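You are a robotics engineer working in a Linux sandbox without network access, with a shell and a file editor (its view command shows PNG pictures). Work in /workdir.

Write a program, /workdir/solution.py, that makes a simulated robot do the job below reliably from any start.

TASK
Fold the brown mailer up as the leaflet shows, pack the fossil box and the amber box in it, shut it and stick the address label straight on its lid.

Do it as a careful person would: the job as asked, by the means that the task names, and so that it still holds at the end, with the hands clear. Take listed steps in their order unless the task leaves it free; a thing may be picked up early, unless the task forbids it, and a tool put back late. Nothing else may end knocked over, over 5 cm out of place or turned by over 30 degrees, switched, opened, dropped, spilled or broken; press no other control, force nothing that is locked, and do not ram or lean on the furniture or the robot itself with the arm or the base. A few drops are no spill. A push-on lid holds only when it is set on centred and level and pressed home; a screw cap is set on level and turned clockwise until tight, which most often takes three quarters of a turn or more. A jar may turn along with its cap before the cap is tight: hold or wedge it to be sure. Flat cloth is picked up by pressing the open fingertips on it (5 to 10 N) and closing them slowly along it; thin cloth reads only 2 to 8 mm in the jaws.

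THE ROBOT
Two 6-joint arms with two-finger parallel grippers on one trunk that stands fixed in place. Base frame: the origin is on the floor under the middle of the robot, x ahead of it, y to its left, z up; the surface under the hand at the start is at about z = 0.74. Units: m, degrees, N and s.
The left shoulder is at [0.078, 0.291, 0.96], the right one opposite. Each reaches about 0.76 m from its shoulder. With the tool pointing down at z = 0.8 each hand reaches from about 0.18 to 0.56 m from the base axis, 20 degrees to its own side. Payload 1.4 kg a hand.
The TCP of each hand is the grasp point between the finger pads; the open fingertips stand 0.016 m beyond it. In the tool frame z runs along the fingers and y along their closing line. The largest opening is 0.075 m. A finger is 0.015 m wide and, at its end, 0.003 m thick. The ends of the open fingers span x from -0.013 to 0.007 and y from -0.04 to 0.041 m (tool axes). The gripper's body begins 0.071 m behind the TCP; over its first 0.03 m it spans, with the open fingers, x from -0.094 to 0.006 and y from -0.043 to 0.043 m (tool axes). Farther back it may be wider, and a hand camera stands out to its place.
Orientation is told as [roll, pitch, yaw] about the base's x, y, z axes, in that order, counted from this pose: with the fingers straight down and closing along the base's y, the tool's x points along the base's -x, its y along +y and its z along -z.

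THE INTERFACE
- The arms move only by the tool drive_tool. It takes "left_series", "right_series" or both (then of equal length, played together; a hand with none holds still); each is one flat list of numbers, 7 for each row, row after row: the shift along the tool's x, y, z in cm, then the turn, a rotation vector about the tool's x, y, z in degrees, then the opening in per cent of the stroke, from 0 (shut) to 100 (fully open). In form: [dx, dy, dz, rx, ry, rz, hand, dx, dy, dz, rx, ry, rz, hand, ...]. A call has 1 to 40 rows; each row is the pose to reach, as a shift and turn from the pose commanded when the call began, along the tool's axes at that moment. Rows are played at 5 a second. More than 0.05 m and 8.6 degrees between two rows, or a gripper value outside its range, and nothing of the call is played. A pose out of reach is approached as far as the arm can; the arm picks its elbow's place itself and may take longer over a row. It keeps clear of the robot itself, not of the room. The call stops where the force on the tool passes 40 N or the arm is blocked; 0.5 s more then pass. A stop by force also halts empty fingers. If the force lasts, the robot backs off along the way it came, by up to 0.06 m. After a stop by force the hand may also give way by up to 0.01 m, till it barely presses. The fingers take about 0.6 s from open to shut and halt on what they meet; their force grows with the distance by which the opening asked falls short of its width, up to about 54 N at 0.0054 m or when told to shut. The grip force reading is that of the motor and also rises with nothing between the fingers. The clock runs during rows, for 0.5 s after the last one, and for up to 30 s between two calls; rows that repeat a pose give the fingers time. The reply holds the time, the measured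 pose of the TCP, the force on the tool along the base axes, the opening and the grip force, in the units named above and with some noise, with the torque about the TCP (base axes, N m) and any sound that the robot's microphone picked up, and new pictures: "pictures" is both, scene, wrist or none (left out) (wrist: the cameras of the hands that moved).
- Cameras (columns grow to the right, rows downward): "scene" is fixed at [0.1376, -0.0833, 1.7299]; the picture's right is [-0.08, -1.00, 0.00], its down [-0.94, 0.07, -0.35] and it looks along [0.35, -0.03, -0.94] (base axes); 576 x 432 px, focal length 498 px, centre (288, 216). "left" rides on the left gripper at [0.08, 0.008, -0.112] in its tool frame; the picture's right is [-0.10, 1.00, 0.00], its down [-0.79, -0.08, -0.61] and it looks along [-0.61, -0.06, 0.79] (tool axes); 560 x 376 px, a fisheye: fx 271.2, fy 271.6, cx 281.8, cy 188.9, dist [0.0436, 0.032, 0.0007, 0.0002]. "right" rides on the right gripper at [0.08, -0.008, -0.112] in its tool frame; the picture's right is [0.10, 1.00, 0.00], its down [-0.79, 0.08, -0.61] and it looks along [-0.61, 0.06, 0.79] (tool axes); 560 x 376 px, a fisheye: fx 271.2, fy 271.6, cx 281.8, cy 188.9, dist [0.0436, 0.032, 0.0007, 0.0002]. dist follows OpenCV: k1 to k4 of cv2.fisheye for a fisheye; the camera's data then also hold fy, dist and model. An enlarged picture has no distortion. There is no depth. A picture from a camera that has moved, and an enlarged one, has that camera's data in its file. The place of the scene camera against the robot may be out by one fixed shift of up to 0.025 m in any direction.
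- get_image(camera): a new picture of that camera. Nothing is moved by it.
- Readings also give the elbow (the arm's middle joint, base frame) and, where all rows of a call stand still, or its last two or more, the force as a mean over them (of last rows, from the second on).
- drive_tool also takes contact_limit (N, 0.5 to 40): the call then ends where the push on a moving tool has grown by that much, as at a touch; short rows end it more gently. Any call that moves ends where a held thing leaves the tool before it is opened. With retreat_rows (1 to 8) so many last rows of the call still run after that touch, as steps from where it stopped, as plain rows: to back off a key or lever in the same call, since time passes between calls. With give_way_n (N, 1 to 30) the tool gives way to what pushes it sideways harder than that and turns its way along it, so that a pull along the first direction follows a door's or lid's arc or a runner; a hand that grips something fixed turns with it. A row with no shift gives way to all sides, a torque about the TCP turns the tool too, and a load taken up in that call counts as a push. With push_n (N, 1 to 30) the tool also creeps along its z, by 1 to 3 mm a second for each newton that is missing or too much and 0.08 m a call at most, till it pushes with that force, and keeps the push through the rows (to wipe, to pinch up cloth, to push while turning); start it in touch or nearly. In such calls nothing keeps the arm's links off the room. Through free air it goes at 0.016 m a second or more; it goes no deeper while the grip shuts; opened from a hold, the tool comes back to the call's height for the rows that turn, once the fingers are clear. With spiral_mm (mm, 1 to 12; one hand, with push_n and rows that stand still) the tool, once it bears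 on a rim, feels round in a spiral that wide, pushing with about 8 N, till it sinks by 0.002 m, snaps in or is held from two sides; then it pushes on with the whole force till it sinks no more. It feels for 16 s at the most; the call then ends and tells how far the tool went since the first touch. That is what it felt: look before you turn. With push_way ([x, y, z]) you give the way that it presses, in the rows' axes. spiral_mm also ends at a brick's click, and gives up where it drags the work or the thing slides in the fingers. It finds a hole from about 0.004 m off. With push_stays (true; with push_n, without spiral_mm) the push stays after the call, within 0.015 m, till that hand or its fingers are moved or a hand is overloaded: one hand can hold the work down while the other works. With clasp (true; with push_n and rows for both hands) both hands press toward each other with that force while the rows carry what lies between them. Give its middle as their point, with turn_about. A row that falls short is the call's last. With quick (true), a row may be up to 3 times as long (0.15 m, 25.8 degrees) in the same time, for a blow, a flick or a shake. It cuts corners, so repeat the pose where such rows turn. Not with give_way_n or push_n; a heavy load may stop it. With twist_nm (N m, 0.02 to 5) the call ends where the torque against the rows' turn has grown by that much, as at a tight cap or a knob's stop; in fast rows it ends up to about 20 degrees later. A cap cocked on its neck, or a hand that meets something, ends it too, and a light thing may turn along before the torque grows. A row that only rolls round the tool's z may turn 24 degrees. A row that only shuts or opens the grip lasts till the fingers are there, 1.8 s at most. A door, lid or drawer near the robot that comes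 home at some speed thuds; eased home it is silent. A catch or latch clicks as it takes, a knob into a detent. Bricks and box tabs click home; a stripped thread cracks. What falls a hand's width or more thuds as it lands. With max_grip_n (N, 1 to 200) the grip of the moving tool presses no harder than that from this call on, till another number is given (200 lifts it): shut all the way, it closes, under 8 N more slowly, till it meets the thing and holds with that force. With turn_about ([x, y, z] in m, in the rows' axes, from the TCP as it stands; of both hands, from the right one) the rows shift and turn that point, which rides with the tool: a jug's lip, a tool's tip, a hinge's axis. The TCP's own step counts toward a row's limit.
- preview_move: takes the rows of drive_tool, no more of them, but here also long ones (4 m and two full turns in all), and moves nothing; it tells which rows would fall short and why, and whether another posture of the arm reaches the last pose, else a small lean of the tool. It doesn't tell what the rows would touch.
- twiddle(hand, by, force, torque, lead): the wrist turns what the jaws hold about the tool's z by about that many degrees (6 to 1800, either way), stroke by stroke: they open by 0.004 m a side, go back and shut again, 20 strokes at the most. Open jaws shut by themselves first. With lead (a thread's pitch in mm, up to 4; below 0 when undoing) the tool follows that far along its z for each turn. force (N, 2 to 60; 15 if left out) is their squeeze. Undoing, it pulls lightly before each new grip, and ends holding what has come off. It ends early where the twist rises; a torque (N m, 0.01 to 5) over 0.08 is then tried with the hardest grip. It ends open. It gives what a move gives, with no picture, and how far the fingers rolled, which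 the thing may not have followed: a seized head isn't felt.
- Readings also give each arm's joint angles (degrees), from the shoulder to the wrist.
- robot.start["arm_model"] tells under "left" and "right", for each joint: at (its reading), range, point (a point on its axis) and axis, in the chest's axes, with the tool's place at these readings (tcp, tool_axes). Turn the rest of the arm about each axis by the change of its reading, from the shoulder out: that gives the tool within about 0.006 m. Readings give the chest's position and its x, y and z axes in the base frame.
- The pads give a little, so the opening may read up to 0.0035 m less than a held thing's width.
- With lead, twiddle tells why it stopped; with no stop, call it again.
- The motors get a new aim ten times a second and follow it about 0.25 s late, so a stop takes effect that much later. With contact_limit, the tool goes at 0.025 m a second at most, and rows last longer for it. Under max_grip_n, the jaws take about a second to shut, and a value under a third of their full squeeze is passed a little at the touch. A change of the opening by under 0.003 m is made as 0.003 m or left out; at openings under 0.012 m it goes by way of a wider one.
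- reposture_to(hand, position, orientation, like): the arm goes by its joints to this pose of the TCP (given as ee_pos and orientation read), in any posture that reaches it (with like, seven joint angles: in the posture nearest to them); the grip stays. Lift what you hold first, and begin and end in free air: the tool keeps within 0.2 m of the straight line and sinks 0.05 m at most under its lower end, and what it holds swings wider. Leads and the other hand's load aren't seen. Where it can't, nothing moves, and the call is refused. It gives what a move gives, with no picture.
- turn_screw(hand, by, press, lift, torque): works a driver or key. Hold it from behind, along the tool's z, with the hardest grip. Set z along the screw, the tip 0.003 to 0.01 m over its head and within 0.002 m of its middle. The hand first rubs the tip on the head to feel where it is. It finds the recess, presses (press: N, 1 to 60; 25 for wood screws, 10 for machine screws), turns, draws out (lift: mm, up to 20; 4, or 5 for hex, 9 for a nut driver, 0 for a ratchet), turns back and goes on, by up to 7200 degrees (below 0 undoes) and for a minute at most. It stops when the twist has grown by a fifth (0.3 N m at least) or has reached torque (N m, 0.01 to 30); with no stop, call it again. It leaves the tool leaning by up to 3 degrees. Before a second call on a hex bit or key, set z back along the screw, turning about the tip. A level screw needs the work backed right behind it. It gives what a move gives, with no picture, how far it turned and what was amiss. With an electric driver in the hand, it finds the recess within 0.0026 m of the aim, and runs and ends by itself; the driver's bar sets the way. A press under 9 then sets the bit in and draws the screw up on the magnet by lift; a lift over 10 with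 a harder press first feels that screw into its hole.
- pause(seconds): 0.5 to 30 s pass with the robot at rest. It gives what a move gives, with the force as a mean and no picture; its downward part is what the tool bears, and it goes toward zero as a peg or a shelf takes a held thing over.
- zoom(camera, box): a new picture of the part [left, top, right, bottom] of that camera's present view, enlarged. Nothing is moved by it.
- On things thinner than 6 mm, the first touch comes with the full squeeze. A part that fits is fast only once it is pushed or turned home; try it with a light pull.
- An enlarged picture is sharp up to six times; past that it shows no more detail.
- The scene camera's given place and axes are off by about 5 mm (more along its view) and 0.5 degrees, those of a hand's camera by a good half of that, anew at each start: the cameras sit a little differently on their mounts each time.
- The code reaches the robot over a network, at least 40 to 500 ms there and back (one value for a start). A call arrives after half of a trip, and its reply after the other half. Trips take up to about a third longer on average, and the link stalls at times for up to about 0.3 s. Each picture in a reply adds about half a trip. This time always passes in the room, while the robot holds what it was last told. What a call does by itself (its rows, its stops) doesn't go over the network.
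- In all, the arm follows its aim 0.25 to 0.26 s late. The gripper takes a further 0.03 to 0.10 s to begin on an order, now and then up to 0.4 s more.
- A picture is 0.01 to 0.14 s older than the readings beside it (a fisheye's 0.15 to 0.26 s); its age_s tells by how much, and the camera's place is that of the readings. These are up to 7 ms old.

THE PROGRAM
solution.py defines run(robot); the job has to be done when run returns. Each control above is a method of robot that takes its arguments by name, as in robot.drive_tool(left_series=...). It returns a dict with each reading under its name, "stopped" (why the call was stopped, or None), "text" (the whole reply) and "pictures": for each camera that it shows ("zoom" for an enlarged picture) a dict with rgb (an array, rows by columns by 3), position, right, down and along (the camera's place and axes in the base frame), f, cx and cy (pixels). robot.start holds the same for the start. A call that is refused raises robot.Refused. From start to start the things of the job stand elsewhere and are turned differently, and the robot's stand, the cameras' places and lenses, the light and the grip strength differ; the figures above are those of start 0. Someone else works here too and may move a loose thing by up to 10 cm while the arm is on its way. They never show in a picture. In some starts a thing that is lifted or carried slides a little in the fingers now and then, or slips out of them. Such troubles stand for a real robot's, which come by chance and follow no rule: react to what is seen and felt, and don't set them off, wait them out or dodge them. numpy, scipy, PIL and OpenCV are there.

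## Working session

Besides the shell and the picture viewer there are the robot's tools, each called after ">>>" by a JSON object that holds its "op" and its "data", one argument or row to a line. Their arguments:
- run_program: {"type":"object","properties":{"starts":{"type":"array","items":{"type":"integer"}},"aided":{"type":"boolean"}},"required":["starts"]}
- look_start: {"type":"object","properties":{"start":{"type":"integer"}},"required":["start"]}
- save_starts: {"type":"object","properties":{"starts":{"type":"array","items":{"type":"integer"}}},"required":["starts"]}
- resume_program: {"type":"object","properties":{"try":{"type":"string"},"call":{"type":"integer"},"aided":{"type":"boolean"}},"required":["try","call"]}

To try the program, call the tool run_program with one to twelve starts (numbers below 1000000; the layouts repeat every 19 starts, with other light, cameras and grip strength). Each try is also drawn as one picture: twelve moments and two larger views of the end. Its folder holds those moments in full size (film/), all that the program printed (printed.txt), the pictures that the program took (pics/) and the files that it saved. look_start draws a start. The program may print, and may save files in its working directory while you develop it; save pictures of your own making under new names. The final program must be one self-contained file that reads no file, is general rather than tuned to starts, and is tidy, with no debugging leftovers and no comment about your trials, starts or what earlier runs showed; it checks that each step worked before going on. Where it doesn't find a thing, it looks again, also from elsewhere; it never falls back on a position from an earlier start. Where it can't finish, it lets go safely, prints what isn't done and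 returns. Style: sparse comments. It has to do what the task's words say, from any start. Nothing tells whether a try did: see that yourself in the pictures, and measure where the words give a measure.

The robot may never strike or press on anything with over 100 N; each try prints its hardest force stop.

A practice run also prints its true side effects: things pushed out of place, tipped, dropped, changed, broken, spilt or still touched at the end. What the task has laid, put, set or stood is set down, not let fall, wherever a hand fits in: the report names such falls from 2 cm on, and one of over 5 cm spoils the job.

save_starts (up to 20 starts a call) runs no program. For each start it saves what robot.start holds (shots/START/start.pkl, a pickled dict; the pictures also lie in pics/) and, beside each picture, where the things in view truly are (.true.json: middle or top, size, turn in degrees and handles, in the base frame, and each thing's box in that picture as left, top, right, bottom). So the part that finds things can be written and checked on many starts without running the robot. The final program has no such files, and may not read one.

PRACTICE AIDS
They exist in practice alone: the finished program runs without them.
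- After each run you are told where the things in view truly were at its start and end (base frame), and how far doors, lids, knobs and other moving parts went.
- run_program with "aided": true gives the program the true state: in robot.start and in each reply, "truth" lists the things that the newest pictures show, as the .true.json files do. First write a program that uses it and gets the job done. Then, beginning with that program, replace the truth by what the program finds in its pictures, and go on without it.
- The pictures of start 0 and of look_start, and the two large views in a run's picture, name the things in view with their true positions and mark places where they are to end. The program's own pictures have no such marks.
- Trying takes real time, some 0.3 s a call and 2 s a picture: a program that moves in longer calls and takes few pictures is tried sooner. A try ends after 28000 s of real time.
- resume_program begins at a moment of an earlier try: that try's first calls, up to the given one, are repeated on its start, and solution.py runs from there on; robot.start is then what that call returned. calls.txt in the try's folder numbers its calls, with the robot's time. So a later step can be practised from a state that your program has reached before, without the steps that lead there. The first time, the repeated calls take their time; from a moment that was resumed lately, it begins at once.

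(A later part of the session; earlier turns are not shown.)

```bash
cd /workdir && ls && wc -l vis.py core.py job.py dev.py mk.py && cat mk.py
```

```text
core.py
dev.py
dry.py
ed.py
flt.sh
job.py
lg.sh
log.txt
mk.py
mk.sh
mont.py
old
pics
runs
shots
show.sh
solution.py
start0
sum.sh
tmp
vis.py
  301 vis.py
  289 core.py
  463 job.py
   82 dev.py
   15 mk.py
 1150 total
# mk.py [-p regex] [-s] [-x extra.py] [-n stopcall] 'code' | 'RUN:call:code' ...
import sys,base64,pickle,re
a=sys.argv[1:];pics=[];split=0;extra='';stop=9999;jobs=[]
while a:
    x=a.pop(0)
    if x=='-p':pics.append(a.pop(0))
    elif x=='-s':split=1
    elif x=='-n':stop=int(a.pop(0))
    elif x=='-x':extra=open(a.pop(0)).read()
    elif re.match(r'\d+_\w+:\d+:',x):
        d,n,code=x.split(':',2);d=d.replace('_','_start') if re.fullmatch(r'\d+_\d+',d) else d;raw=open(f'runs/{d}/at_{n}.pkl','rb').read()
        jobs.append((pickle.loads(raw)['at'][0],base64.b64encode(raw).decode(),code));print(d,n)
    else:jobs.append((0,None,x))
open('solution.py','w').write(''.join(open(f).read() for f in('vis.py','core.py','job.py','dev.py'))+extra+f'\nDev.pics={pics};Dev.split={split};Dev.stop={stop};Dev.jobs={jobs}\n')
compile(open('solution.py').read(),'s','exec')
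```

```bash
cd /workdir && cat job.py
```

```text
class Unfinished(Exception):
    """A part of the job could not be done."""
def table(*rows):
    T=np.array(rows,float);return lambda a:[np.interp(a,T[:,0],c) for c in T.T[1:]]
def sight(b,h,thing=None):
    if not any(b.look(h,thing)>(.42 if thing in(FOSSIL,AMBER) else 0) for _ in range(2)):raise Trouble(f'the {thing or "mailer"} is not where it was')
def find_mailer(b):
    """Looks for the mailer where it was, then all around, and keeps what fits the picture better."""
    b.doubt(5);share=b.survey()
    if share>.5:return share
    kept=b.x.copy(),b.P.copy();_,x,y,yaw=spot_mailer(b.picture('scene'),b.scene(),b.ang,b.x[:2]);b.assume(0,[x,y,rad(yaw)],[7,7,.07]);afresh=b.survey()
    if afresh<share+.05:b.x[:],b.P=kept
    return max(share,afresh)
def find(b,thing):
    """Looks for a thing with the scene camera, and failing that with the nearer hand's."""
    h=RIGHT if thing==LABEL else LEFT;b.aside();allowed=(abs(GRID-(460,h*215))<(260,325)).all(-1)&(norm(GRID-b.x[:2],axis=-1)>120*(thing==LABEL))
    def spotted(cam,C):
        score,x,y,yaw=spot_thing(cam,C,thing,allowed);b.expect_thing(x,y,rad(yaw),FOOT[thing]);return score>.3
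    def from_above(x,y,pitch):
        with suppress(Trouble):
            b.swing(h,W(h,(x,y,990),(0,pitch,0),75).moved(inv(b.M)))
            return spotted(b.picture(HAND[h]),b.A[h].camera()[0]) and b.look(h,thing)>enough
    views=(340,300,8),(450,300,15),(b.x[0]+10,h*b.x[1],8);enough=.6 if thing==LABEL else .4
    found=spotted(b.picture('scene'),b.scene()) and b.survey(thing)>enough or any(from_above(*view) for view in views)
    b.aside()
    if not found:raise Trouble(f'the {thing} is not to be seen')
    b.places[thing]=b.place(thing)
def withdraw(b,h):
    w=b.now(h).slack()
    if h==LEFT and b.A[h].w<38:b.carrying.discard(h)
    if h not in b.carrying:w=w.but(g=np.clip(b.A[h].w+22*(w.g<25),25,75))
    if norm(w.p)<300 or w.p[2]<90:
        with suppress(Trouble):b.move(h,[b.now(h).slack(),w],hold=4);b.move(h,w.but(UP*30-40*w.R[:,2]),step=12)
    with suppress(Trouble):b.aside(h)
def recover(b):
    """Takes the hands that hold nothing away and finds the mailer again."""
    for h in HAND:
        if h not in b.holding:withdraw(b,h)
    b.doubt(4)
    if not(b.holding and b.survey()):b.holding.clear();b.aside();find_mailer(b)
def attempt(b,what,step,done=lambda:True,tries=3):
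    """Does a step until its check holds."""
    for _ in range(tries):
        try:
            step()
            if done():return
        except Trouble as trouble:print(f'{what}: {trouble}');recover(b)
    raise Unfinished(what)
def look_round(b):
    b.aside();b.x[:3]=370,0,0;cam=b.picture('scene');_,x,y,yaw=spot_mailer(cam,b.scene(),b.ang,b.x[:2]);b.assume(0,[x,y,rad(yaw)],[25,25,.1])
    if not b.survey():raise Trouble('the mailer is not to be seen')
    stand=inv(b.M)@frame(Rz(np.clip(yaw,-10,10)),[np.clip(x,340,400),np.clip(y,-70,70),TABLE])
    for k,(p,o) in enumerate((((0,140,110),(-40,5,0)),((60,150,70),(-10,15,-20)))):
        views={h:W(h,p,o,75).moved(stand) for h in HAND};b.go({h:w if k else b.arc(h,w) for h,w in views.items()},free=.5)
        for h in HAND:
            if not k:b.check_mount(h)
            sight(b,h)
    for thing in SIZE:find(b,thing)
    one,two,label=(b.places[thing][:2,3] for thing in SIZE);C=b.scene();_,*foot,yaw=spot_board(cam,C);b.edge=spot_edge(cam,C)
    tray,feeder,board=frames([(*(one+two)/2,np.arctan2(*(one-two)[::-1])),(*label,b.x[THING+2]),(*foot,rad(yaw))])
    b.obstacles=[block(tray,(-105,105),(-55,55),(-50,22)),block(feeder,(-14,105),(-60,60),(-50,75)),block(feeder,(-38,0),(-50,50),(70,78)),block(board@frame(Ry(15)),(0,200),(-210,210),(-50,330))]
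def slide(b,goal,press=6):
    """Drags the mailer by a fingertip of each hand."""
    shifts=inv(b.M)@route(b,goal)
    spots=[((X,120),(yaw,pitch,roll)) for X in(-20,0,25) for yaw,pitch,roll in((-90,12,0),(-90,20,-12),(-60,25,0),(-45,40,0))]
    level=LID*('lid' in b.fixed)
    if level:spots=[((0,60),(0,pitch,-30)) for pitch in(0,25)]
    elif b.ang['back']<5:spots+=[((85,60),(-90,25,-12))]
    elif b.ang['back']>40:spots=[spot for spot in spots if spot[0][0]<0 and not spot[1][2]]
    worth=lambda h,p,o:ease(b,h,[W(h,[*p,level+z],o).moved(shift) for z in(0,60) for shift in shifts[::3]],b.obstacles)
    grips={h:max(spots,key=lambda spot:worth(h,*spot)) for h in HAND};at=lambda h,z,F=0:W(h,[*grips[h][0],level+z],grips[h][1],F=(0,0,-F))
    b.go({h:b.arc(h,[at(h,110).but([-20,h*50,0]),at(h,50)]) for h in HAND})
    for h in HAND:sight(b,h)
    b.go({h:at(h,14) for h in HAND},free=1);b.go({h:at(h,2,press) for h in HAND},step=4);drag=.55*press
    for _ in range(6):
        local={h:b.tip(h) for h in HAND};paths={};legs=max(int(300/max(b.distance(goal),49)),2);shifts=inv(b.M)@route(b,goal)[:legs+1]
        for h in HAND:
            way=[at(h,2,press).but(p=[*local[h][:2],level+2]).moved(shift) for shift in shifts];speed=np.gradient([w.p for w in way],axis=0)
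            paths[h]=[w.but(F=w.F+drag*v/max(norm(v),2)) for w,v in zip(way,speed)]
        b.go(paths,step=12);drag=min(drag+.6*(legs==6),.8*press);one,two=(app(b.M,b.tip(h)) for h in HAND);heading=lambda v:np.arctan2(*-v[:2]*[1,-1])
        b.x[2]=heading(one-two)-heading(local[LEFT]-local[RIGHT]);b.x[:2]=((one+two)/2-Rv(UP*b.x[2])@(local[LEFT]+local[RIGHT])/2)[:2];b.doubt(7)
        seen=[b.look(h) for h in HAND]
        if not all(seen) or b.distance(goal)<7 or max(norm((b.tip(h)-at(h,2).p)*[1,1.3,0]) for h in HAND)>28:break
    here={h:at(h,2).but(p=b.tip(h)) for h in HAND};b.go({h:[w.but(F=-UP*3),w.but(UP*15)] for h,w in here.items()});b.aside();b.doubt(3);find_mailer(b)
def carry(b,h,goal):
    """Drags the mailer by its pinched front wall."""
    w=b.now(h);light=w.but(F=-UP*2);b.move(h,light);way=route(b,goal);b.x[:3]=goal
    b.move(h,[light.moved(inv(b.M)@M) for M in way[1:]],step=12);b.move(h,w,hold=3);b.doubt(7);b.survey();b.look(h);b.move(h,w.but(p=[*b.tip(h)[:2],w.p[2]]))
def comfort_here(b,steps): return comfort(b,steps,b.x[None,:3])[0]
def settle(b,steps,later=(),enough=20):
    """Brings the mailer to where the hands can do these steps."""
    for _ in range(4):
        if comfort_here(b,steps)>enough and(not later or comfort_here(b,later)>5):return
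        standing='front' in b.fixed and 'lid' not in b.fixed
        if standing and not b.holding:take_front(b,max(HAND,key=lambda h:comfort_here(b,do(take_front,h))))
        goal=best_place(b,steps,later)[1];later=();enough=min(enough,14)
        if b.distance(goal)<10:return
        if standing:carry(b,*b.holding,goal)
        else:slide(b,goal)
def make_room(b,steps,later=()): attempt(b,'moving the mailer',lambda:settle(b,steps,later))
def work(b,what,step,h,done=lambda:True,tries=3): attempt(b,what,lambda:(settle(b,do(step,h),enough=3),step(b,h)),done,tries)
def press_down(b,h,where,p,o,F,g,pull=(0,0),aside=0):
    if b.holding.get(h)==where:return
    at=lambda z,F=(0,0,0):W(h,[*p[:2],p[2]+z],o,g,0,F)
    b.swing(h,[at(110).but([-50*aside,h*70*aside,0]),at(40)]);sight(b,h);b.move(h,at(17));b.move(h,at(2),step=6);b.bear(h,at(0,[*pull,-F]),where)
def lift_off(b,h,z):
    w=b.now(h).slack();b.move(h,[w.but(UP*4),w.but(UP*z)]);b.holding.pop(h,None)
class Flap:
    """A free edge of a panel, lifted to bend a crease of yield moment M; the creases in give bend along elastically."""
    def __init__(s,b,h,panel,point,normal,hinge,M,yaw,give={},held='base'):
        vars(s).update(b=b,h=h,panel=next(iter(named(LEFT,**{panel:0}))),p=np.array([*point,CARD/2]),n=np.array([*normal,0.]),hinge=hinge,M=M,yaw=yaw,give=give,held=held)
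        s.way=-np.sign(s.n@Rz(yaw)[:,1]);s.g=30;s.off=np.zeros(3);s.flat=unit(s.n);s.before={k:b.angle(h,k) for k in give};s.note()
    def note(s): s.rest=max(s.b.angle(s.h,s.hinge),0);s.most=max(14,s.rest/.45+10)
    def measure(s,rest):
        s.b.expect(8,s.h,**{s.hinge:rest});s.b.look(s.h);s.b.survey();s.note()
    def load(s,a): return np.clip((a-s.rest)/(s.most-s.rest),0,1)
    def frame(s,a,more=0):
        T=fold(named(LEFT,**{s.hinge:a+more},**{k:s.before[k]+v*s.load(a) for k,v in s.give.items()}));return inv(T[s.held])@T[s.panel]
    def edge(s,a): return app(s.frame(a),s.p)+s.off
    def lever(s,a,inset=0): return app(s.frame(a,1)-s.frame(a),s.p-inset*s.n)/rad(1)
    def finger(s,p,lean,pitch,F=(0,0,0)): return W(s.h,p,(s.yaw,pitch,s.way*lean),s.g,-s.way,np.array(F))
    def at(s,a,lean,pitch,inset=0,N=0,load=1):
        T=s.frame(a);F=-N*T[:3,:3]@s.n;v=s.lever(a,inset);F=F+T[:3,2]*(s.M*s.load(a)-F@v)/(T[:3,2]@v)
        return s.finger(app(T,s.p-inset*s.n)+s.off,lean,pitch,F*load+.2*N*UP)
    def flick(s,N,top,pitch,lean=8):
        """Catches the edge of a flat panel on a finger's pad and lifts it; tells whether it stayed on the pad."""
        b,h=s.b,s.h;e=s.p*[1,1,0];p=e+s.n*9;w=lambda p,F=(0,0,0):s.finger(p,lean,pitch,F)
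        b.swing(h,[w(p+UP*90-s.n*30),w(p+UP*35)]);sight(b,h);b.move(h,w(p+UP*12),step=4,free=1);b.move(h,w(p-UP),step=3);e=e+UP*b.tip(h)[2]
        b.move(h,[w(e+s.n*9,-UP),w(e,-s.n*2-UP)],step=2,hold=1);b.move(h,[w(e,-s.n*2-UP*4.5),w(e,-s.n*N-UP*4)],step=2);s.off=(b.tip(h)*[1,h,1]-s.p)*[1,1,0]
        b.move(h,[s.at(0,lean,pitch,0,N).but(UP*2)]+[s.at(a,lean,pitch,0,N) for a in(7,14,top)],step=24);held=b.force(h)*[1,h,1]@s.n<-1.8
        s.most,s.rest=top,.43*(top-10);back=s.rest+.2*(top-s.rest)
        b.move(h,[s.at(back,lean,pitch,0,2),s.at(back,lean,pitch,-14,0,0)],step=14);s.off*=0;s.measure(s.rest if held else 3);return held
    def loosen(s,N,*how):
        if not any(s.edge(s.rest)[2]>18 or s.flick(N+more,*how) and s.edge(s.rest)[2]>11 for more in(0,.5,1,0,1,.5)):raise Trouble('the edge does not come up')
    def lifting(s,a,N,tilt,depth):
        lean,pitch=tilt(a)[:2];v=s.lever(a);shut=s.g==0
        up=rad(np.clip(lean-18*shut+14,0,90-np.degrees(np.arctan2(-v@s.flat,v[2]))));d=UP*np.sin(up)-s.flat*np.cos(up)
        return s.finger(s.edge(a)-UP*depth-s.flat*(depth*np.tan(rad(lean))-shut*(3+.3*depth)),lean,pitch,d*max(N,s.M*s.load(a)/(d@v)))
    def under(s,N,tilt,top,depth=14,step=7):
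        """Gets a finger under the raised edge and lifts it to the angle top."""
        b,h,a0=s.b,s.h,s.rest;beside=lambda z:s.finger(s.edge(s.rest)+s.flat*12+UP*z,*tilt(s.rest)[:2])
        if norm(b.now(h).p-beside(30).p)>70:b.swing(h,beside(70));sight(b,h)
        b.move(h,beside(28));sight(b,h);s.note();a0=s.rest;first=min(depth,s.edge(a0)[2]-7)
        b.move(h,beside(6),step=6,free=1);b.move(h,beside(-first),step=6);b.move(h,[s.lifting(a0,N*.6,tilt,first),s.lifting(a0,N,tilt,first)],step=4)
        b.expect(max(4,(top-a0)/4),h,**{s.hinge:max(a0,.5*(top-10))})
        b.move(h,[s.lifting(a0+(top-a0)*t,N,tilt,first+(depth-first)*t) for t in(.08,.2,.4,.6,.8,1)],step=step)
    def let_down(s,tilt,top,keep):
        s.most,s.rest=top,max(s.rest,keep*(top-10));s.b.move(s.h,[s.lifting(a,.3,tilt,14) for a in np.linspace(top,s.rest,4)[1:]],step=14)
        s.b.move(s.h,s.b.now(s.h).slack().but(s.n*[16,16*s.h,0]))
def wing(b,h,hinge,yaw,give,held='base'): return Flap(b,h,'wing',(200.5,98.4),(.947,.321),hinge,320,yaw,give,held)
def crease_back(b,h):
    press_down(b,-h,'base',(0,-5,3),(-90,30,0),15,30,(3,-1));f=wing(b,h,'back',-64,dict(lid=13,wing=10));tilt=table((0,18,15),(50,15,35))
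    f.loosen(4.8,32,12);f.under(1.5,tilt,58,step=14);f.let_down(tilt,58,.45);f.measure(f.rest)
def crease_front(b,h):
    """Holds the front wall down and lifts all the rest by a wing."""
    press_down(b,-h,'front wall',(-65,15,3),(-90,14,0),15,0,(2,-1));f=wing(b,h,'front',-80,dict(back=25,lid=7,wing=5),'front');tilt=table((0,12,20),(14,22,30),(42,12,30))
    def held(front,back,g=0):
        T=fold({'front':front,'back':back,'lid':6});p=app(inv(T['front'])@T['wingL'],f.p-18*f.n);x,_,z=p+[54,0,0]
        return W(h,p,(-90,30,front+back-84),g,0,np.array([-z,0,x])*320/(x*x+z*z))
    f.under(1,tilt,f.most,18,14);start=f.most,f.before['back']+25;b.move(h,held(*start,6),step=8);b.move(h,held(*start),hold=3);b.check_pinch(h)
    b.expect(6,front=10);b.move(h,[held(30,41),held(43,36)],step=10);b.wait(8);b.move(h,held(38,36).on(h).but(g=30),step=10);f.let_down(tilt,43,.5);lift_off(b,-h,60)
    b.expect(5,front=15,back=b.ang['back']);b.expect(8,h,wing=5);b.look(-h);b.look(h);b.survey()
def hold_side(b,h): press_down(b,h,'side',(-15,186,3),(0,0,0),22,30)
def raise_back(b,h):
    hold_side(b,-h);f=wing(b,h,'back',-85,dict(lid=13,wing=10));f.g=0
    tilt=table((20,18,25,14),(55,18,43,14),(85,15,45,14),(100,15,45,42),(135,0,40,42));f.under(1.5,tilt,max(65,f.rest+8),step=14);f.give=dict(lid=9,wing=5);extra=0;b.expect(20,back=55)
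    for angles in((80,88),(100,112),(124,134)):
        path=[f.at(a,*tilt(a)) for a in angles];b.move(h,[w.but(F=w.F+extra) for w in path],step=10);extra=.7*(b.force(h)-path[-1].F)*[1,1,0]
    b.wait(25);f.most,f.rest=135,77
    b.move(h,[f.at(a,*tilt(a)) for a in np.linspace(135,f.rest,5)[1:]]+[f.at(f.rest-12,*tilt(f.rest)[:2],inset) for inset in(14,-25)],step=14)
    b.move(h,b.now(h).but([0,h*80,0]));b.expect(20,back=75);b.expect(8,h,wing=b.angle(h,'wing'));b.aside(h);b.survey()
def press_back(b,h):
    hold_side(b,-h);tilt=table((60,-36,-50),(75,-24,-46),(100,-10,-40),(125,0,-25),(145,-5,-12))
    def at(a,F=0,off=0,down=0):
        T=fold({'back':a})['back'];return W(h,app(T,[101,66,-6-off]),(0,*tilt(a)),F=T[:3,2]*F-UP*down)
    way_in=lambda w:[w.but([-30,h*130,110]),w.but([12,h*90,70]),w.but([6,h*30,22]),w]
    b.swing(h,way_in(at(b.ang['back'],0,9))[:2]);sight(b,h);a0=b.ang['back'];b.move(h,way_in(at(a0,0,9))[2:],step=15,free=1)
    b.move(h,[at(a,7*(a-a0)/(135-a0)) for a in np.linspace(a0,133,7)],step=9);reached=138
    for k in range(7):
        b.expect(5,back=max(138,reached));b.expect(8,earBL=-8,earBR=-8);b.survey();reached=b.ang['back'];b.expect(10,back=80)
        if reached>142.5:break
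        b.move(h,at(138+k,7+k*.6,0,2+k*1.2),step=5,hold=5)
    b.wait(30);b.move(h,[at(a,7*(a-86)/54) for a in np.linspace(140,86,5)],step=12);b.move(h,way_in(at(81,0,9))[::-1],step=20)
    b.expect(8,back=86);b.expect(7,earBL=-9,earBR=-9);b.aside();b.survey()
def raise_front(b,h):
    press_down(b,-h,'floor',(-3,50,3),(-90,38,0),15,42,(-2.5,0),1);f=Flap(b,h,'front',(-112.6,56),(-1,0),'front',320,-90)
    f.under(2,table((15,25,25),(55,22,35),(86,0,35)),86,18);grip=lambda z,pitch,g,F:W(h,(-54,58,z),(-90,pitch,0),g,-1,F)
    b.move(h,[grip(40,36,20,(5,0,0)),grip(10,36,20,(4.5,0,-3)),grip(10,36,8,(3,0,-3))],step=8);b.move(h,grip(10,36,0,(0,0,-3)),hold=3);b.check_pinch(h)
    w=b.now(-h).slack();b.move(-h,[w.but(UP*5),w.but([0,-h*60,70]),w.but([0,-h*140,110])]);b.aside(-h)
    b.bear(h,grip(7,30,0,(0,0,-17)),'front',hold=10);b.fix(front=90);b.doubt(4);b.survey()
def take_front(b,h):
    if b.holding.get(h)=='front':return
    at=lambda z,g,F=0:W(h,(-55,47+(z-36)*.4,z),(-90,35,0),g,0,(0,0,-F))
    b.swing(h,[at(130,44).but([-20,0,0]),at(85,44)]);sight(b,h);b.move(h,at(36,44),step=12,free=1);b.move(h,at(36,0),hold=3,max_grip_n=200);b.check_pinch(h)
    b.bear(h,at(36,0,15),'front',hold=3);b.doubt(4);b.survey()
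< truncated lines 196-246 >
...)),turn(155,32,(-4.5,-3))],step=7)
    if norm(b.error(h))>16:raise Trouble('the inner wall does not turn in')
def astride(h,z,g,F=(0,0,0),X=SIDE[0],Y=82.2,roll=0): return W(h,(X,Y,z),(0,SIDE_PITCH,roll),g,0,F)
def turn_down(b,h):
    at=partial(astride,h,Y=74,roll=4);b.move(h,[at(30,24,(0,-3,-6),Y=76),at(12,28,(0,-3,-11)),at(17,28,(0,-3,0))],step=4)
def lock_side(b,h):
    """Pinches both walls and pushes the inner one down until its tabs click into the floor."""
    at=partial(astride,h);push=27
    for z in(18,24):
        b.move(h,at(z,0,roll=4),hold=6,max_grip_n=200);b.check_pinch(h,7,20)
        if b.tip(h)[2]>36:raise Trouble('the fingers do not get astride the side wall')
        b.move(h,at(z,0),max_grip_n=15,hold=3)
        for grip in(15,13,11,9):
            try:b.move(h,at(12,0,(9,0,-push)),hold=7,max_grip_n=grip)
            except Trouble:push-=3
            if b.clicks>1:break
        b.move(h,at(7,0,(4,0,-20)),max_grip_n=200,hold=3);b.move(h,[at(9,0),at(12,26)],hold=2)
        if b.clicks:break
        b.move(h,at(24,26),step=4)
    b.move(h,at(84,26,X=-30),step=12);b.aside(h)
def close_side(b,h):
    if b.clicks:return
    if b.angle(h,'outer')<30 and b.angle(h,'top')+b.angle(h,'inner')<55:lift_side(b,h)
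    if 'back' not in b.fixed:
        b.expect(4,back=b.ang['back']);b.look(h);b.survey()
        if b.ang['back']<85:nudge_back(b,h)
    roll_side(b,h);turn_down(b,h);lock_side(b,h)
def side_steps(h): return [partial(step,h=h) for step in(back_ear,front_ear,close_side)]
def fold_over(b,what,step,h,hinge,good,fair):
    """Folds a flap, again if need be, until it stays at a good angle, or in the end at a fair one."""
    with suppress(Unfinished):work(b,what,step,h,lambda:b.angle(h,hinge)>good)
    if b.angle(h,hinge)<fair:raise Unfinished(what)
def fold_side(b,h):
    name=HAND[h];b.clicks=0;make_room(b,side_steps(h))
    fold_over(b,f'folding in the {name} back ear',back_ear,h,'earB',74 if 'back' in b.fixed else 84,70)
    if b.ang['back']<82:work(b,'standing the back wall up',nudge_back,h,lambda:b.ang['back']>80)
    fold_over(b,f'folding in the {name} front ear',front_ear,h,'earF',74,66)
    work(b,f'rolling the {name} side wall',close_side,h,lambda:b.clicks>0,4)
    b.fix(h,outer=89.6,top=82,inner=98,earF=90,earB=90,front=89.5,back=89.5);b.doubt(4);b.survey()
def box_grip(p,g=0,F=0,roll=0): return W(LEFT,p,(0,30,roll),g,0,(0,0,-F))
def in_mailer(b,thing): return(abs((inv(b.M)@b.places[thing])[:2,3])<(50,75)).all()
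def over_box(b,place,turn,roll,heights=(4,45,85,130,190),g=72,F=0):
    """Poses above a box; the high ones lie nearer to the arm."""
    nearer=np.clip([400,300,0]-place[:3,3],-150,150)*[1,1,0]/300
    return [box_grip((-6,0,z),g,F,roll).moved(place@frame(Rz(turn))).but(nearer*max(z-85,0)).moved(inv(b.M)) for z in heights]
def best_grip(b,thing,blocks=()):
    """The turn and the roll of the hand with which a box is easiest to take."""
    worth=lambda how:min(ease(b,LEFT,over_box(b,b.places[thing],*how),[*b.obstacles[1:],*blocks]),24)-abs(how[1])/2
    return max(product((0,180),(0,-6,6,-12,12)),key=worth)
def take_box(b,thing):
    how=best_grip(b,thing,[(O@inv(b.M),half) for O,half in OPEN_MAILER]);at=lambda *heights,**grip:over_box(b,b.place(thing),*how,heights,**grip)
    held=partial(b.check_pinch,LEFT,SIZE[thing][1]-6,SIZE[thing][1]+4)
    b.swing(LEFT,at(190,85),free=1);sight(b,LEFT,thing);b.move(LEFT,at(40),free=1);sight(b,LEFT,thing)
    b.move(LEFT,at(9)+at(5,F=2),step=12);b.put_back=b.A[LEFT].goal;b.move(LEFT,at(4,g=0,F=2),hold=4,max_grip_n=14);held()
    b.carrying.add(LEFT);b.move(LEFT,at(25,g=0),step=12);held();b.move(LEFT,at(85,190,g=0))
def put_box(b,thing=FOSSIL,Y=-28):
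    """Sets the held box down in the mailer; tells whether it is then seen there."""
    width=SIZE[thing][1];held=partial(b.check_pinch,LEFT,width-6,width+4);at=lambda X,z,*grip:box_grip((X,Y,z),*grip);outside=box_grip((-45,170,185))
    b.swing(LEFT,outside);held();b.move(LEFT,at(-20,90),free=1);held();sight(b,LEFT)
    b.move(LEFT,[at(-5,55),at(-3,12)],step=12);held();b.move(LEFT,at(-3,6,0,2),step=4,hold=2);b.carrying.clear();b.move(LEFT,at(-3,6,width+5,1),hold=6)
    b.move(LEFT,[box_grip(p,width+5) for p in((-5,Y*.85,40),(-25,Y*.7,90))],step=15,max_grip_n=200)
    b.expect_thing(*app(b.M,(3,Y,0))[:2],b.x[2],TABLE+CARD);seen=b.look(LEFT,thing);b.move(LEFT,outside.but(g=width+5),step=15);b.aside();return seen
def make_way(b):
    """Brings the mailer to where the hand gets into it, and past it to the boxes."""
    waiting=[thing for thing in(FOSSIL,AMBER) if thing in b.places and not in_mailer(b,thing)]
    b.reserved=[app(b.M@w.T(),HULL) for thing in waiting for w in over_box(b,b.places[thing],*best_grip(b,thing))]
    settle(b,[partial(put_box,Y=Y) for Y in(-28,31)],enough=14);b.reserved=[]
    free_hands(b)
def pack(b,thing,Y):
    """Puts a box into the mailer, and tells how far to the left it lies there."""
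    def step():
        if not b.carrying:
            make_way(b);find(b,thing)
            if in_mailer(b,thing):return
            make_way(b);take_box(b,thing)
        seen=put_box(b,thing,Y);b.places[thing]=b.place(thing)
        if not seen:
            with suppress(Trouble):find(b,thing)  # The walls may hide it; it is only fetched again if it shows outside.
    attempt(b,f'packing the {thing}',step,lambda:in_mailer(b,thing),5);return(inv(b.M)@b.places.pop(thing))[1,3]
def fold_wing(b,h):
    take_front(b,-h);lid=table((0,0),(14,10),(60,8),(90,2),(160,-4))
    turn_ear(b,h,'wing',lambda a:lid(a)[0],table((0,15,12,-45),(45,15,15,-45),(90,0,42,-40),(160,-10,56,-27)),40,121,160,80,.5)
def bend_tuck(b,h,top=76,lean=42):
    take_front(b,-h);upright=fold({'back':90})['tuck']
    def at(a,g=0,out=0,M=0):
        w=W(h,app(upright,[244+out*np.cos(rad(lean)),48+out*np.sin(rad(lean)),CARD/2]),(-90,lean,0),g)
        return w.moved(fold({**b.ang,'tuck':a})['tuck']@inv(upright)).but(F=(M/103,0,0))
    a0=b.ang['tuck'];b.swing(h,[at(a0,44,70).but([-40,h*70,0]),at(a0,44,50)]);sight(b,h);b.move(h,at(a0,44),step=12,free=1);b.move(h,at(a0),hold=3);b.check_pinch(h);rest=.6*(top-10);b.expect(12,tuck=rest)
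    b.move(h,[at(a,M=170) for a in np.linspace(max(a0,14),top,4)]);b.wait(6)
    b.move(h,[at(rest),at(rest,30),at(rest,30,50)],step=15);b.expect(3,lid=0);b.look(h);b.aside(h);b.survey()
def on_corner(h,p,tilt,g,side,F=(0,0,0)):
    w=W(h,p,(-90,25,0),g,side,F);R=Ry(-tilt)@w.R;return w.but(-2.5*R[:,2],R=R)
def corner(b,lid,tuck,off=0,Y=24,r=35):
    """A point on the tuck flap and one on the lid, on either side of their crease, and the two hinges."""
    T=fold({**b.ang,'lid':lid,'tuck':tuck});return app(T['tuck'],[216+r,Y,-off]),app(T['lid'],[216-r,Y,0]),app(T['lid'],[(112.9,Y,0),(216,Y,0)])
def lead_in(b,h,last=68):
    """Takes the corner of lid and tuck flap between the fingers, and leads the flap in behind the front wall."""
    def press(lid,tuck,tilt,g,moments=(0,0),off=0):
        p,_,hinges=corner(b,lid,tuck,off);Fx,Fz=np.linalg.solve(np.cross([0,-1,0],p-hinges)[:,::2],moments);return on_corner(h,p,tilt,g,-1,(Fx,0,Fz))
    def grip(lid):
        front,rear,hinges=corner(b,lid,118);p=(front+rear)/2;d=rear-front;x,_,z=hinges[0]-p;down=min(4.5,200/x)
        return on_corner(h,p,np.degrees(np.arctan2(d[2],d[0])),norm(d),0,((200-down*x)/z,0,-down))
    clear=lambda off:press(b.ang['lid'],b.ang['tuck'],0,66,off=off)
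    b.swing(h,[clear(12).but([-30,h*130,30]),clear(12).but(UP*30)]);b.expect(4,lid=b.ang['lid']);sight(b,h);b.move(h,clear(10),step=15,free=1)
    a0=b.ang['tuck'];lid=b.ang['lid']+12;first=[clear(0),press(lid,a0+10,0,66,(170,45))]
    b.move(h,first+[press(lid,a,(60-a)/3,66-(a-60)/5,(170,165*min(1,(a-a0)/(.8*a0+10)))) for a in np.linspace(a0+25,110,4)],step=6,hold=2)
    b.move(h,grip(lid),step=7,hold=3);b.expect(6,tuck=74)
    if b.error(h)[2]>12:raise Trouble('the tuck flap does not fold')
    b.move(h,[grip(a) for a in np.linspace(lid,last,5)[1:]],step=7);b.expect(10,lid=15)
    if b.error(h)[2]>18:b.move(h,[grip(40),grip(22)],step=10);raise Trouble('the lid does not go down')
    if b.error(h)@(.5,0,1)>1:b.move(h,grip(last).but(F=b.force(h)*[1,0,1]),hold=2)
def steady(b,h):
    """Holds the mailer down by a fingertip on its side wall."""
    press_down(b,h,'side wall',(-20,83,LID+1),(0,15,-38),14,0,(0,-1.5),1)
    if b.error(h)[2]<-11:raise Trouble('the finger slips off the side wall')
def shut(b,h):
    """Leads the tuck flap in, unless it is in already, and presses the lid down."""
    home=lambda lid,tilt,g,F:on_corner(h,corner(b,lid,90)[1],tilt,g,1,(0,0,-F))
    if b.ang['lid']<55:steady(b,-h)
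    try:
        if b.ang['lid']<55:lead_in(b,h)
        else:b.swing(h,home(55,14,46,0))
        b.move(h,[home(70,16,44,5),home(73,9,58,5),home(81,4,64,5),home(90,0,66,6)],step=7)
        if b.error(h)[2]>20:raise Trouble('the lid does not go down')
        b.move(h,home(90,0,66,14),hold=5);b.wait(10);b.expect(10,lid=90-np.clip(b.error(h)[2],0,50));b.expect(3,tuck=88)
    finally:
        w=b.now(h).slack().but(g=66);b.move(h,[w.but(UP*5),w.but(UP*max(205-w.p[2],5))],step=20);b.aside(h)
        if -h in b.holding:lift_off(b,-h,30);b.aside(-h)
def lid_is_shut(b):
    """Tells whether the scene camera's picture fits a shut lid, and no better an open one."""
    share=find_mailer(b);kept=b.x.copy(),b.P.copy()
    if share<.42:
        b.expect(10,lid=15,tuck=74)
        if find_mailer(b)>share+.08:return False
        b.x[:],b.P=kept
    return share>0 and b.ang['lid']>84
def slope(a): return np.array([-np.cos(rad(a)),0,np.sin(rad(a))])
LID=61;ADDRESS=frame(p=(3,-20,LID));BAR=np.array([-12.5,0,0]);BITE=14
def label_grip(O,tilt): return lambda p,g=0:P(p,Ry(tilt)@np.c_[[0,1,0],UP,[1,0,0]],g,-1).moved(O)
def pinch_path(O,tilt):
    w=label_grip(O,tilt);at=lambda a:BAR+25*slope(a)-BITE*slope(tilt)
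    peel=[w(BAR+[du,0,dz]+(25-BITE)*slope(tilt)) for du,dz in((1,12),(8,32),(16,56),(5,95))]
    return [w(at(0)+[-16,0,55],60),w(at(0)+[-16,0,-1],60)]+[w(at(tilt*k),60) for k in(0,.33,.67)]+[w(at(tilt),g) for g in range(60,-1,-10)]+peel
def take_label(b):
    """Gets a finger under the label's free end, pinches it and peels it off."""
    find(b,LABEL);path=lambda tilt:pinch_path(inv(b.M)@b.place(LABEL),tilt);tilt=max(range(30,76,9),key=lambda t:ease(b,RIGHT,path(t),b.obstacles[1:2])-t*.45);b.swing(RIGHT,path(tilt)[0],free=1)
    for k in(1,2):sight(b,RIGHT,LABEL);b.move(RIGHT,path(tilt)[k],step=7,free=1)
    b.look(RIGHT,LABEL);b.move(RIGHT,path(tilt)[3:-4],step=4,hold=3,max_grip_n=200);b.move(RIGHT,path(tilt)[-4:],step=10);b.carrying.add(RIGHT)
def lay_label(b,tilt=48):
    """Lays the label down from its far end, holds it there, and draws the finger out from under it."""
    grip=label_grip(ADDRESS,tilt);at=lambda far,middle,z=0:grip([37.5,0,z]+25*slope(tilt*far)+25*slope(tilt*middle)+(25-BITE)*slope(tilt))
    b.swing(RIGHT,at(1,1,60),free=1);b.look(RIGHT) or find_mailer(b);b.move(RIGHT,at(1,1,12),step=8,free=1);b.look(RIGHT)
    b.move(RIGHT,[at(1,1),at(.5,.67),at(0,.33),at(0,0),at(0,0).but(F=-UP*1.5)],step=4,hold=2)
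    try:press_down(b,LEFT,'label',(32,7,LID),(-48,18,-32),7,0)
    except Trouble:b.aside(LEFT)
    b.carrying.clear();w=at(0,0).but(g=14);b.move(RIGHT,w,hold=2);b.move(RIGHT,[w.but([-12,0,-3]),w.but([-28,0,0],F=(-3,0,0)),w.but([-40,0,25],F=(-3,0,0))],step=4)
    b.aside(RIGHT);b.aside(LEFT)
def label_on_lid(b):
    """Looks for the label on the lid, and notes where it lies."""
    find_mailer(b);score,*p=spot_address(b.picture('scene'),b.scene(),b.M@frame(p=UP*LID));b.places[LABEL]=frame(b.M[:3,:3],[*p,TABLE+LID]);return score>.65
def smooth_label(b,h):
    X,Y=np.clip((inv(b.M)@b.places[LABEL])[:2,3],(-20,-45),(20,45));at=lambda u,z,F=0:W(h,(X+u,h*Y,LID+z),(0,20,0),40,0,(0,0,-F))
    b.swing(h,at(25,50),free=1);sight(b,h)
    for u in(25,0,-25):b.move(h,[at(u,20),at(u,8)]);b.move(h,[at(u,0),at(u,0,5)],step=5,hold=2);lift_off(b,h,20)
    b.aside()
def do(step,*hands): return [partial(step,h=h) for h in hands]
def crease_steps(h): return do(crease_back,h)+do(crease_front,h)
def raise_steps(h): return do(raise_back,h)+do(press_back,h)
def handier(b,steps,later=lambda h:[]):
    """The hand that has more room for some steps, and needs less moving of the mailer for them."""
    plans={h:best_place(b,steps(h),steps(h)+later(h)) for h in HAND};return max(HAND,key=lambda h:plans[h][0]-b.distance(plans[h][1])/20)
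def survey_table(b): attempt(b,'finding the mailer',lambda:look_round(b))
def crease_walls(b):
    h=handier(b,crease_steps,raise_steps);make_room(b,crease_steps(h),crease_steps(h)+raise_steps(h))
    work(b,'creasing the back wall',crease_back,h,lambda:b.ang['back']>14)
    work(b,'creasing the front wall',crease_front,h,lambda:b.ang['front']>11,4);b.aside()
def stand_back(b):
    h=handier(b,raise_steps);make_room(b,raise_steps(h))
    work(b,'raising the back wall',raise_back,h,lambda:b.ang['back']>58)
    work(b,'setting the back wall',press_back,h,lambda:b.ang['back']>72)
def stand_front(b):
    both=lambda h:do(raise_front,h)+side_steps(-h);h=handier(b,lambda h:do(raise_front,h),both);make_room(b,do(raise_front,h),both(h))
    work(b,'raising the front wall',raise_front,h)
def first_side(b): fold_side(b,-next(iter(b.holding)))
def second_side(b):
    h,=b.holding;let_go(b,h);work(b,'holding the front wall',take_front,-h);fold_side(b,h)
def pack_boxes(b): pack(b,AMBER,31 if pack(b,FOSSIL,-28)<0 else -35);find_mailer(b)
def fold_lid(b):
    for h in(RIGHT,LEFT):
        let_go(b,h);work(b,'holding the front wall',take_front,-h);make_room(b,do(fold_wing,h))
        fold_over(b,f'folding the {HAND[h]} wing',fold_wing,h,'wing',88,78)
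    make_room(b,do(bend_tuck,LEFT)+do(shut,LEFT)+[lay_label])
    work(b,'bending the tuck flap',bend_tuck,LEFT,lambda:b.ang['tuck']>25)
def shut_lid(b):
    def step():
        if b.ang['lid']<25:settle(b,do(shut,LEFT),enough=5)
        free_hands(b);shut(b,LEFT)
    attempt(b,'shutting the lid',step,lambda:lid_is_shut(b),4);b.fix(lid=91,tuck=88,wingL=92,wingR=92)
def label_lid(b):
    def step():
        if not b.carrying:settle(b,[lay_label],enough=8);take_label(b)
        lay_label(b)
    attempt(b,'sticking the label on',step,lambda:label_on_lid(b))
    h=max(HAND,key=lambda h:comfort_here(b,do(smooth_label,h)));attempt(b,'pressing the label down',lambda:smooth_label(b,h))
STAGES=[survey_table,crease_walls,stand_back,stand_front,first_side,second_side,pack_boxes,fold_lid,shut_lid,label_lid]
def give_up(b):
    """Sets down a box that is still held, and takes both hands away."""
    b.holding.clear()
    if LEFT in b.carrying:
        with suppress(Trouble):w=b.put_back.moved(inv(b.M));b.swing(LEFT,[w.but(UP*80,g=0),w.but(g=0),w],hold=3)
    b.carrying.clear()
    for h in HAND:withdraw(b,h)
def run(robot):
    b=Rig(robot)
    try:
        for stage in STAGES:stage(b)
    except(Unfinished,Trouble) as reason:
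        print(f'Not done: {reason}, and what comes after it.');give_up(b)
```

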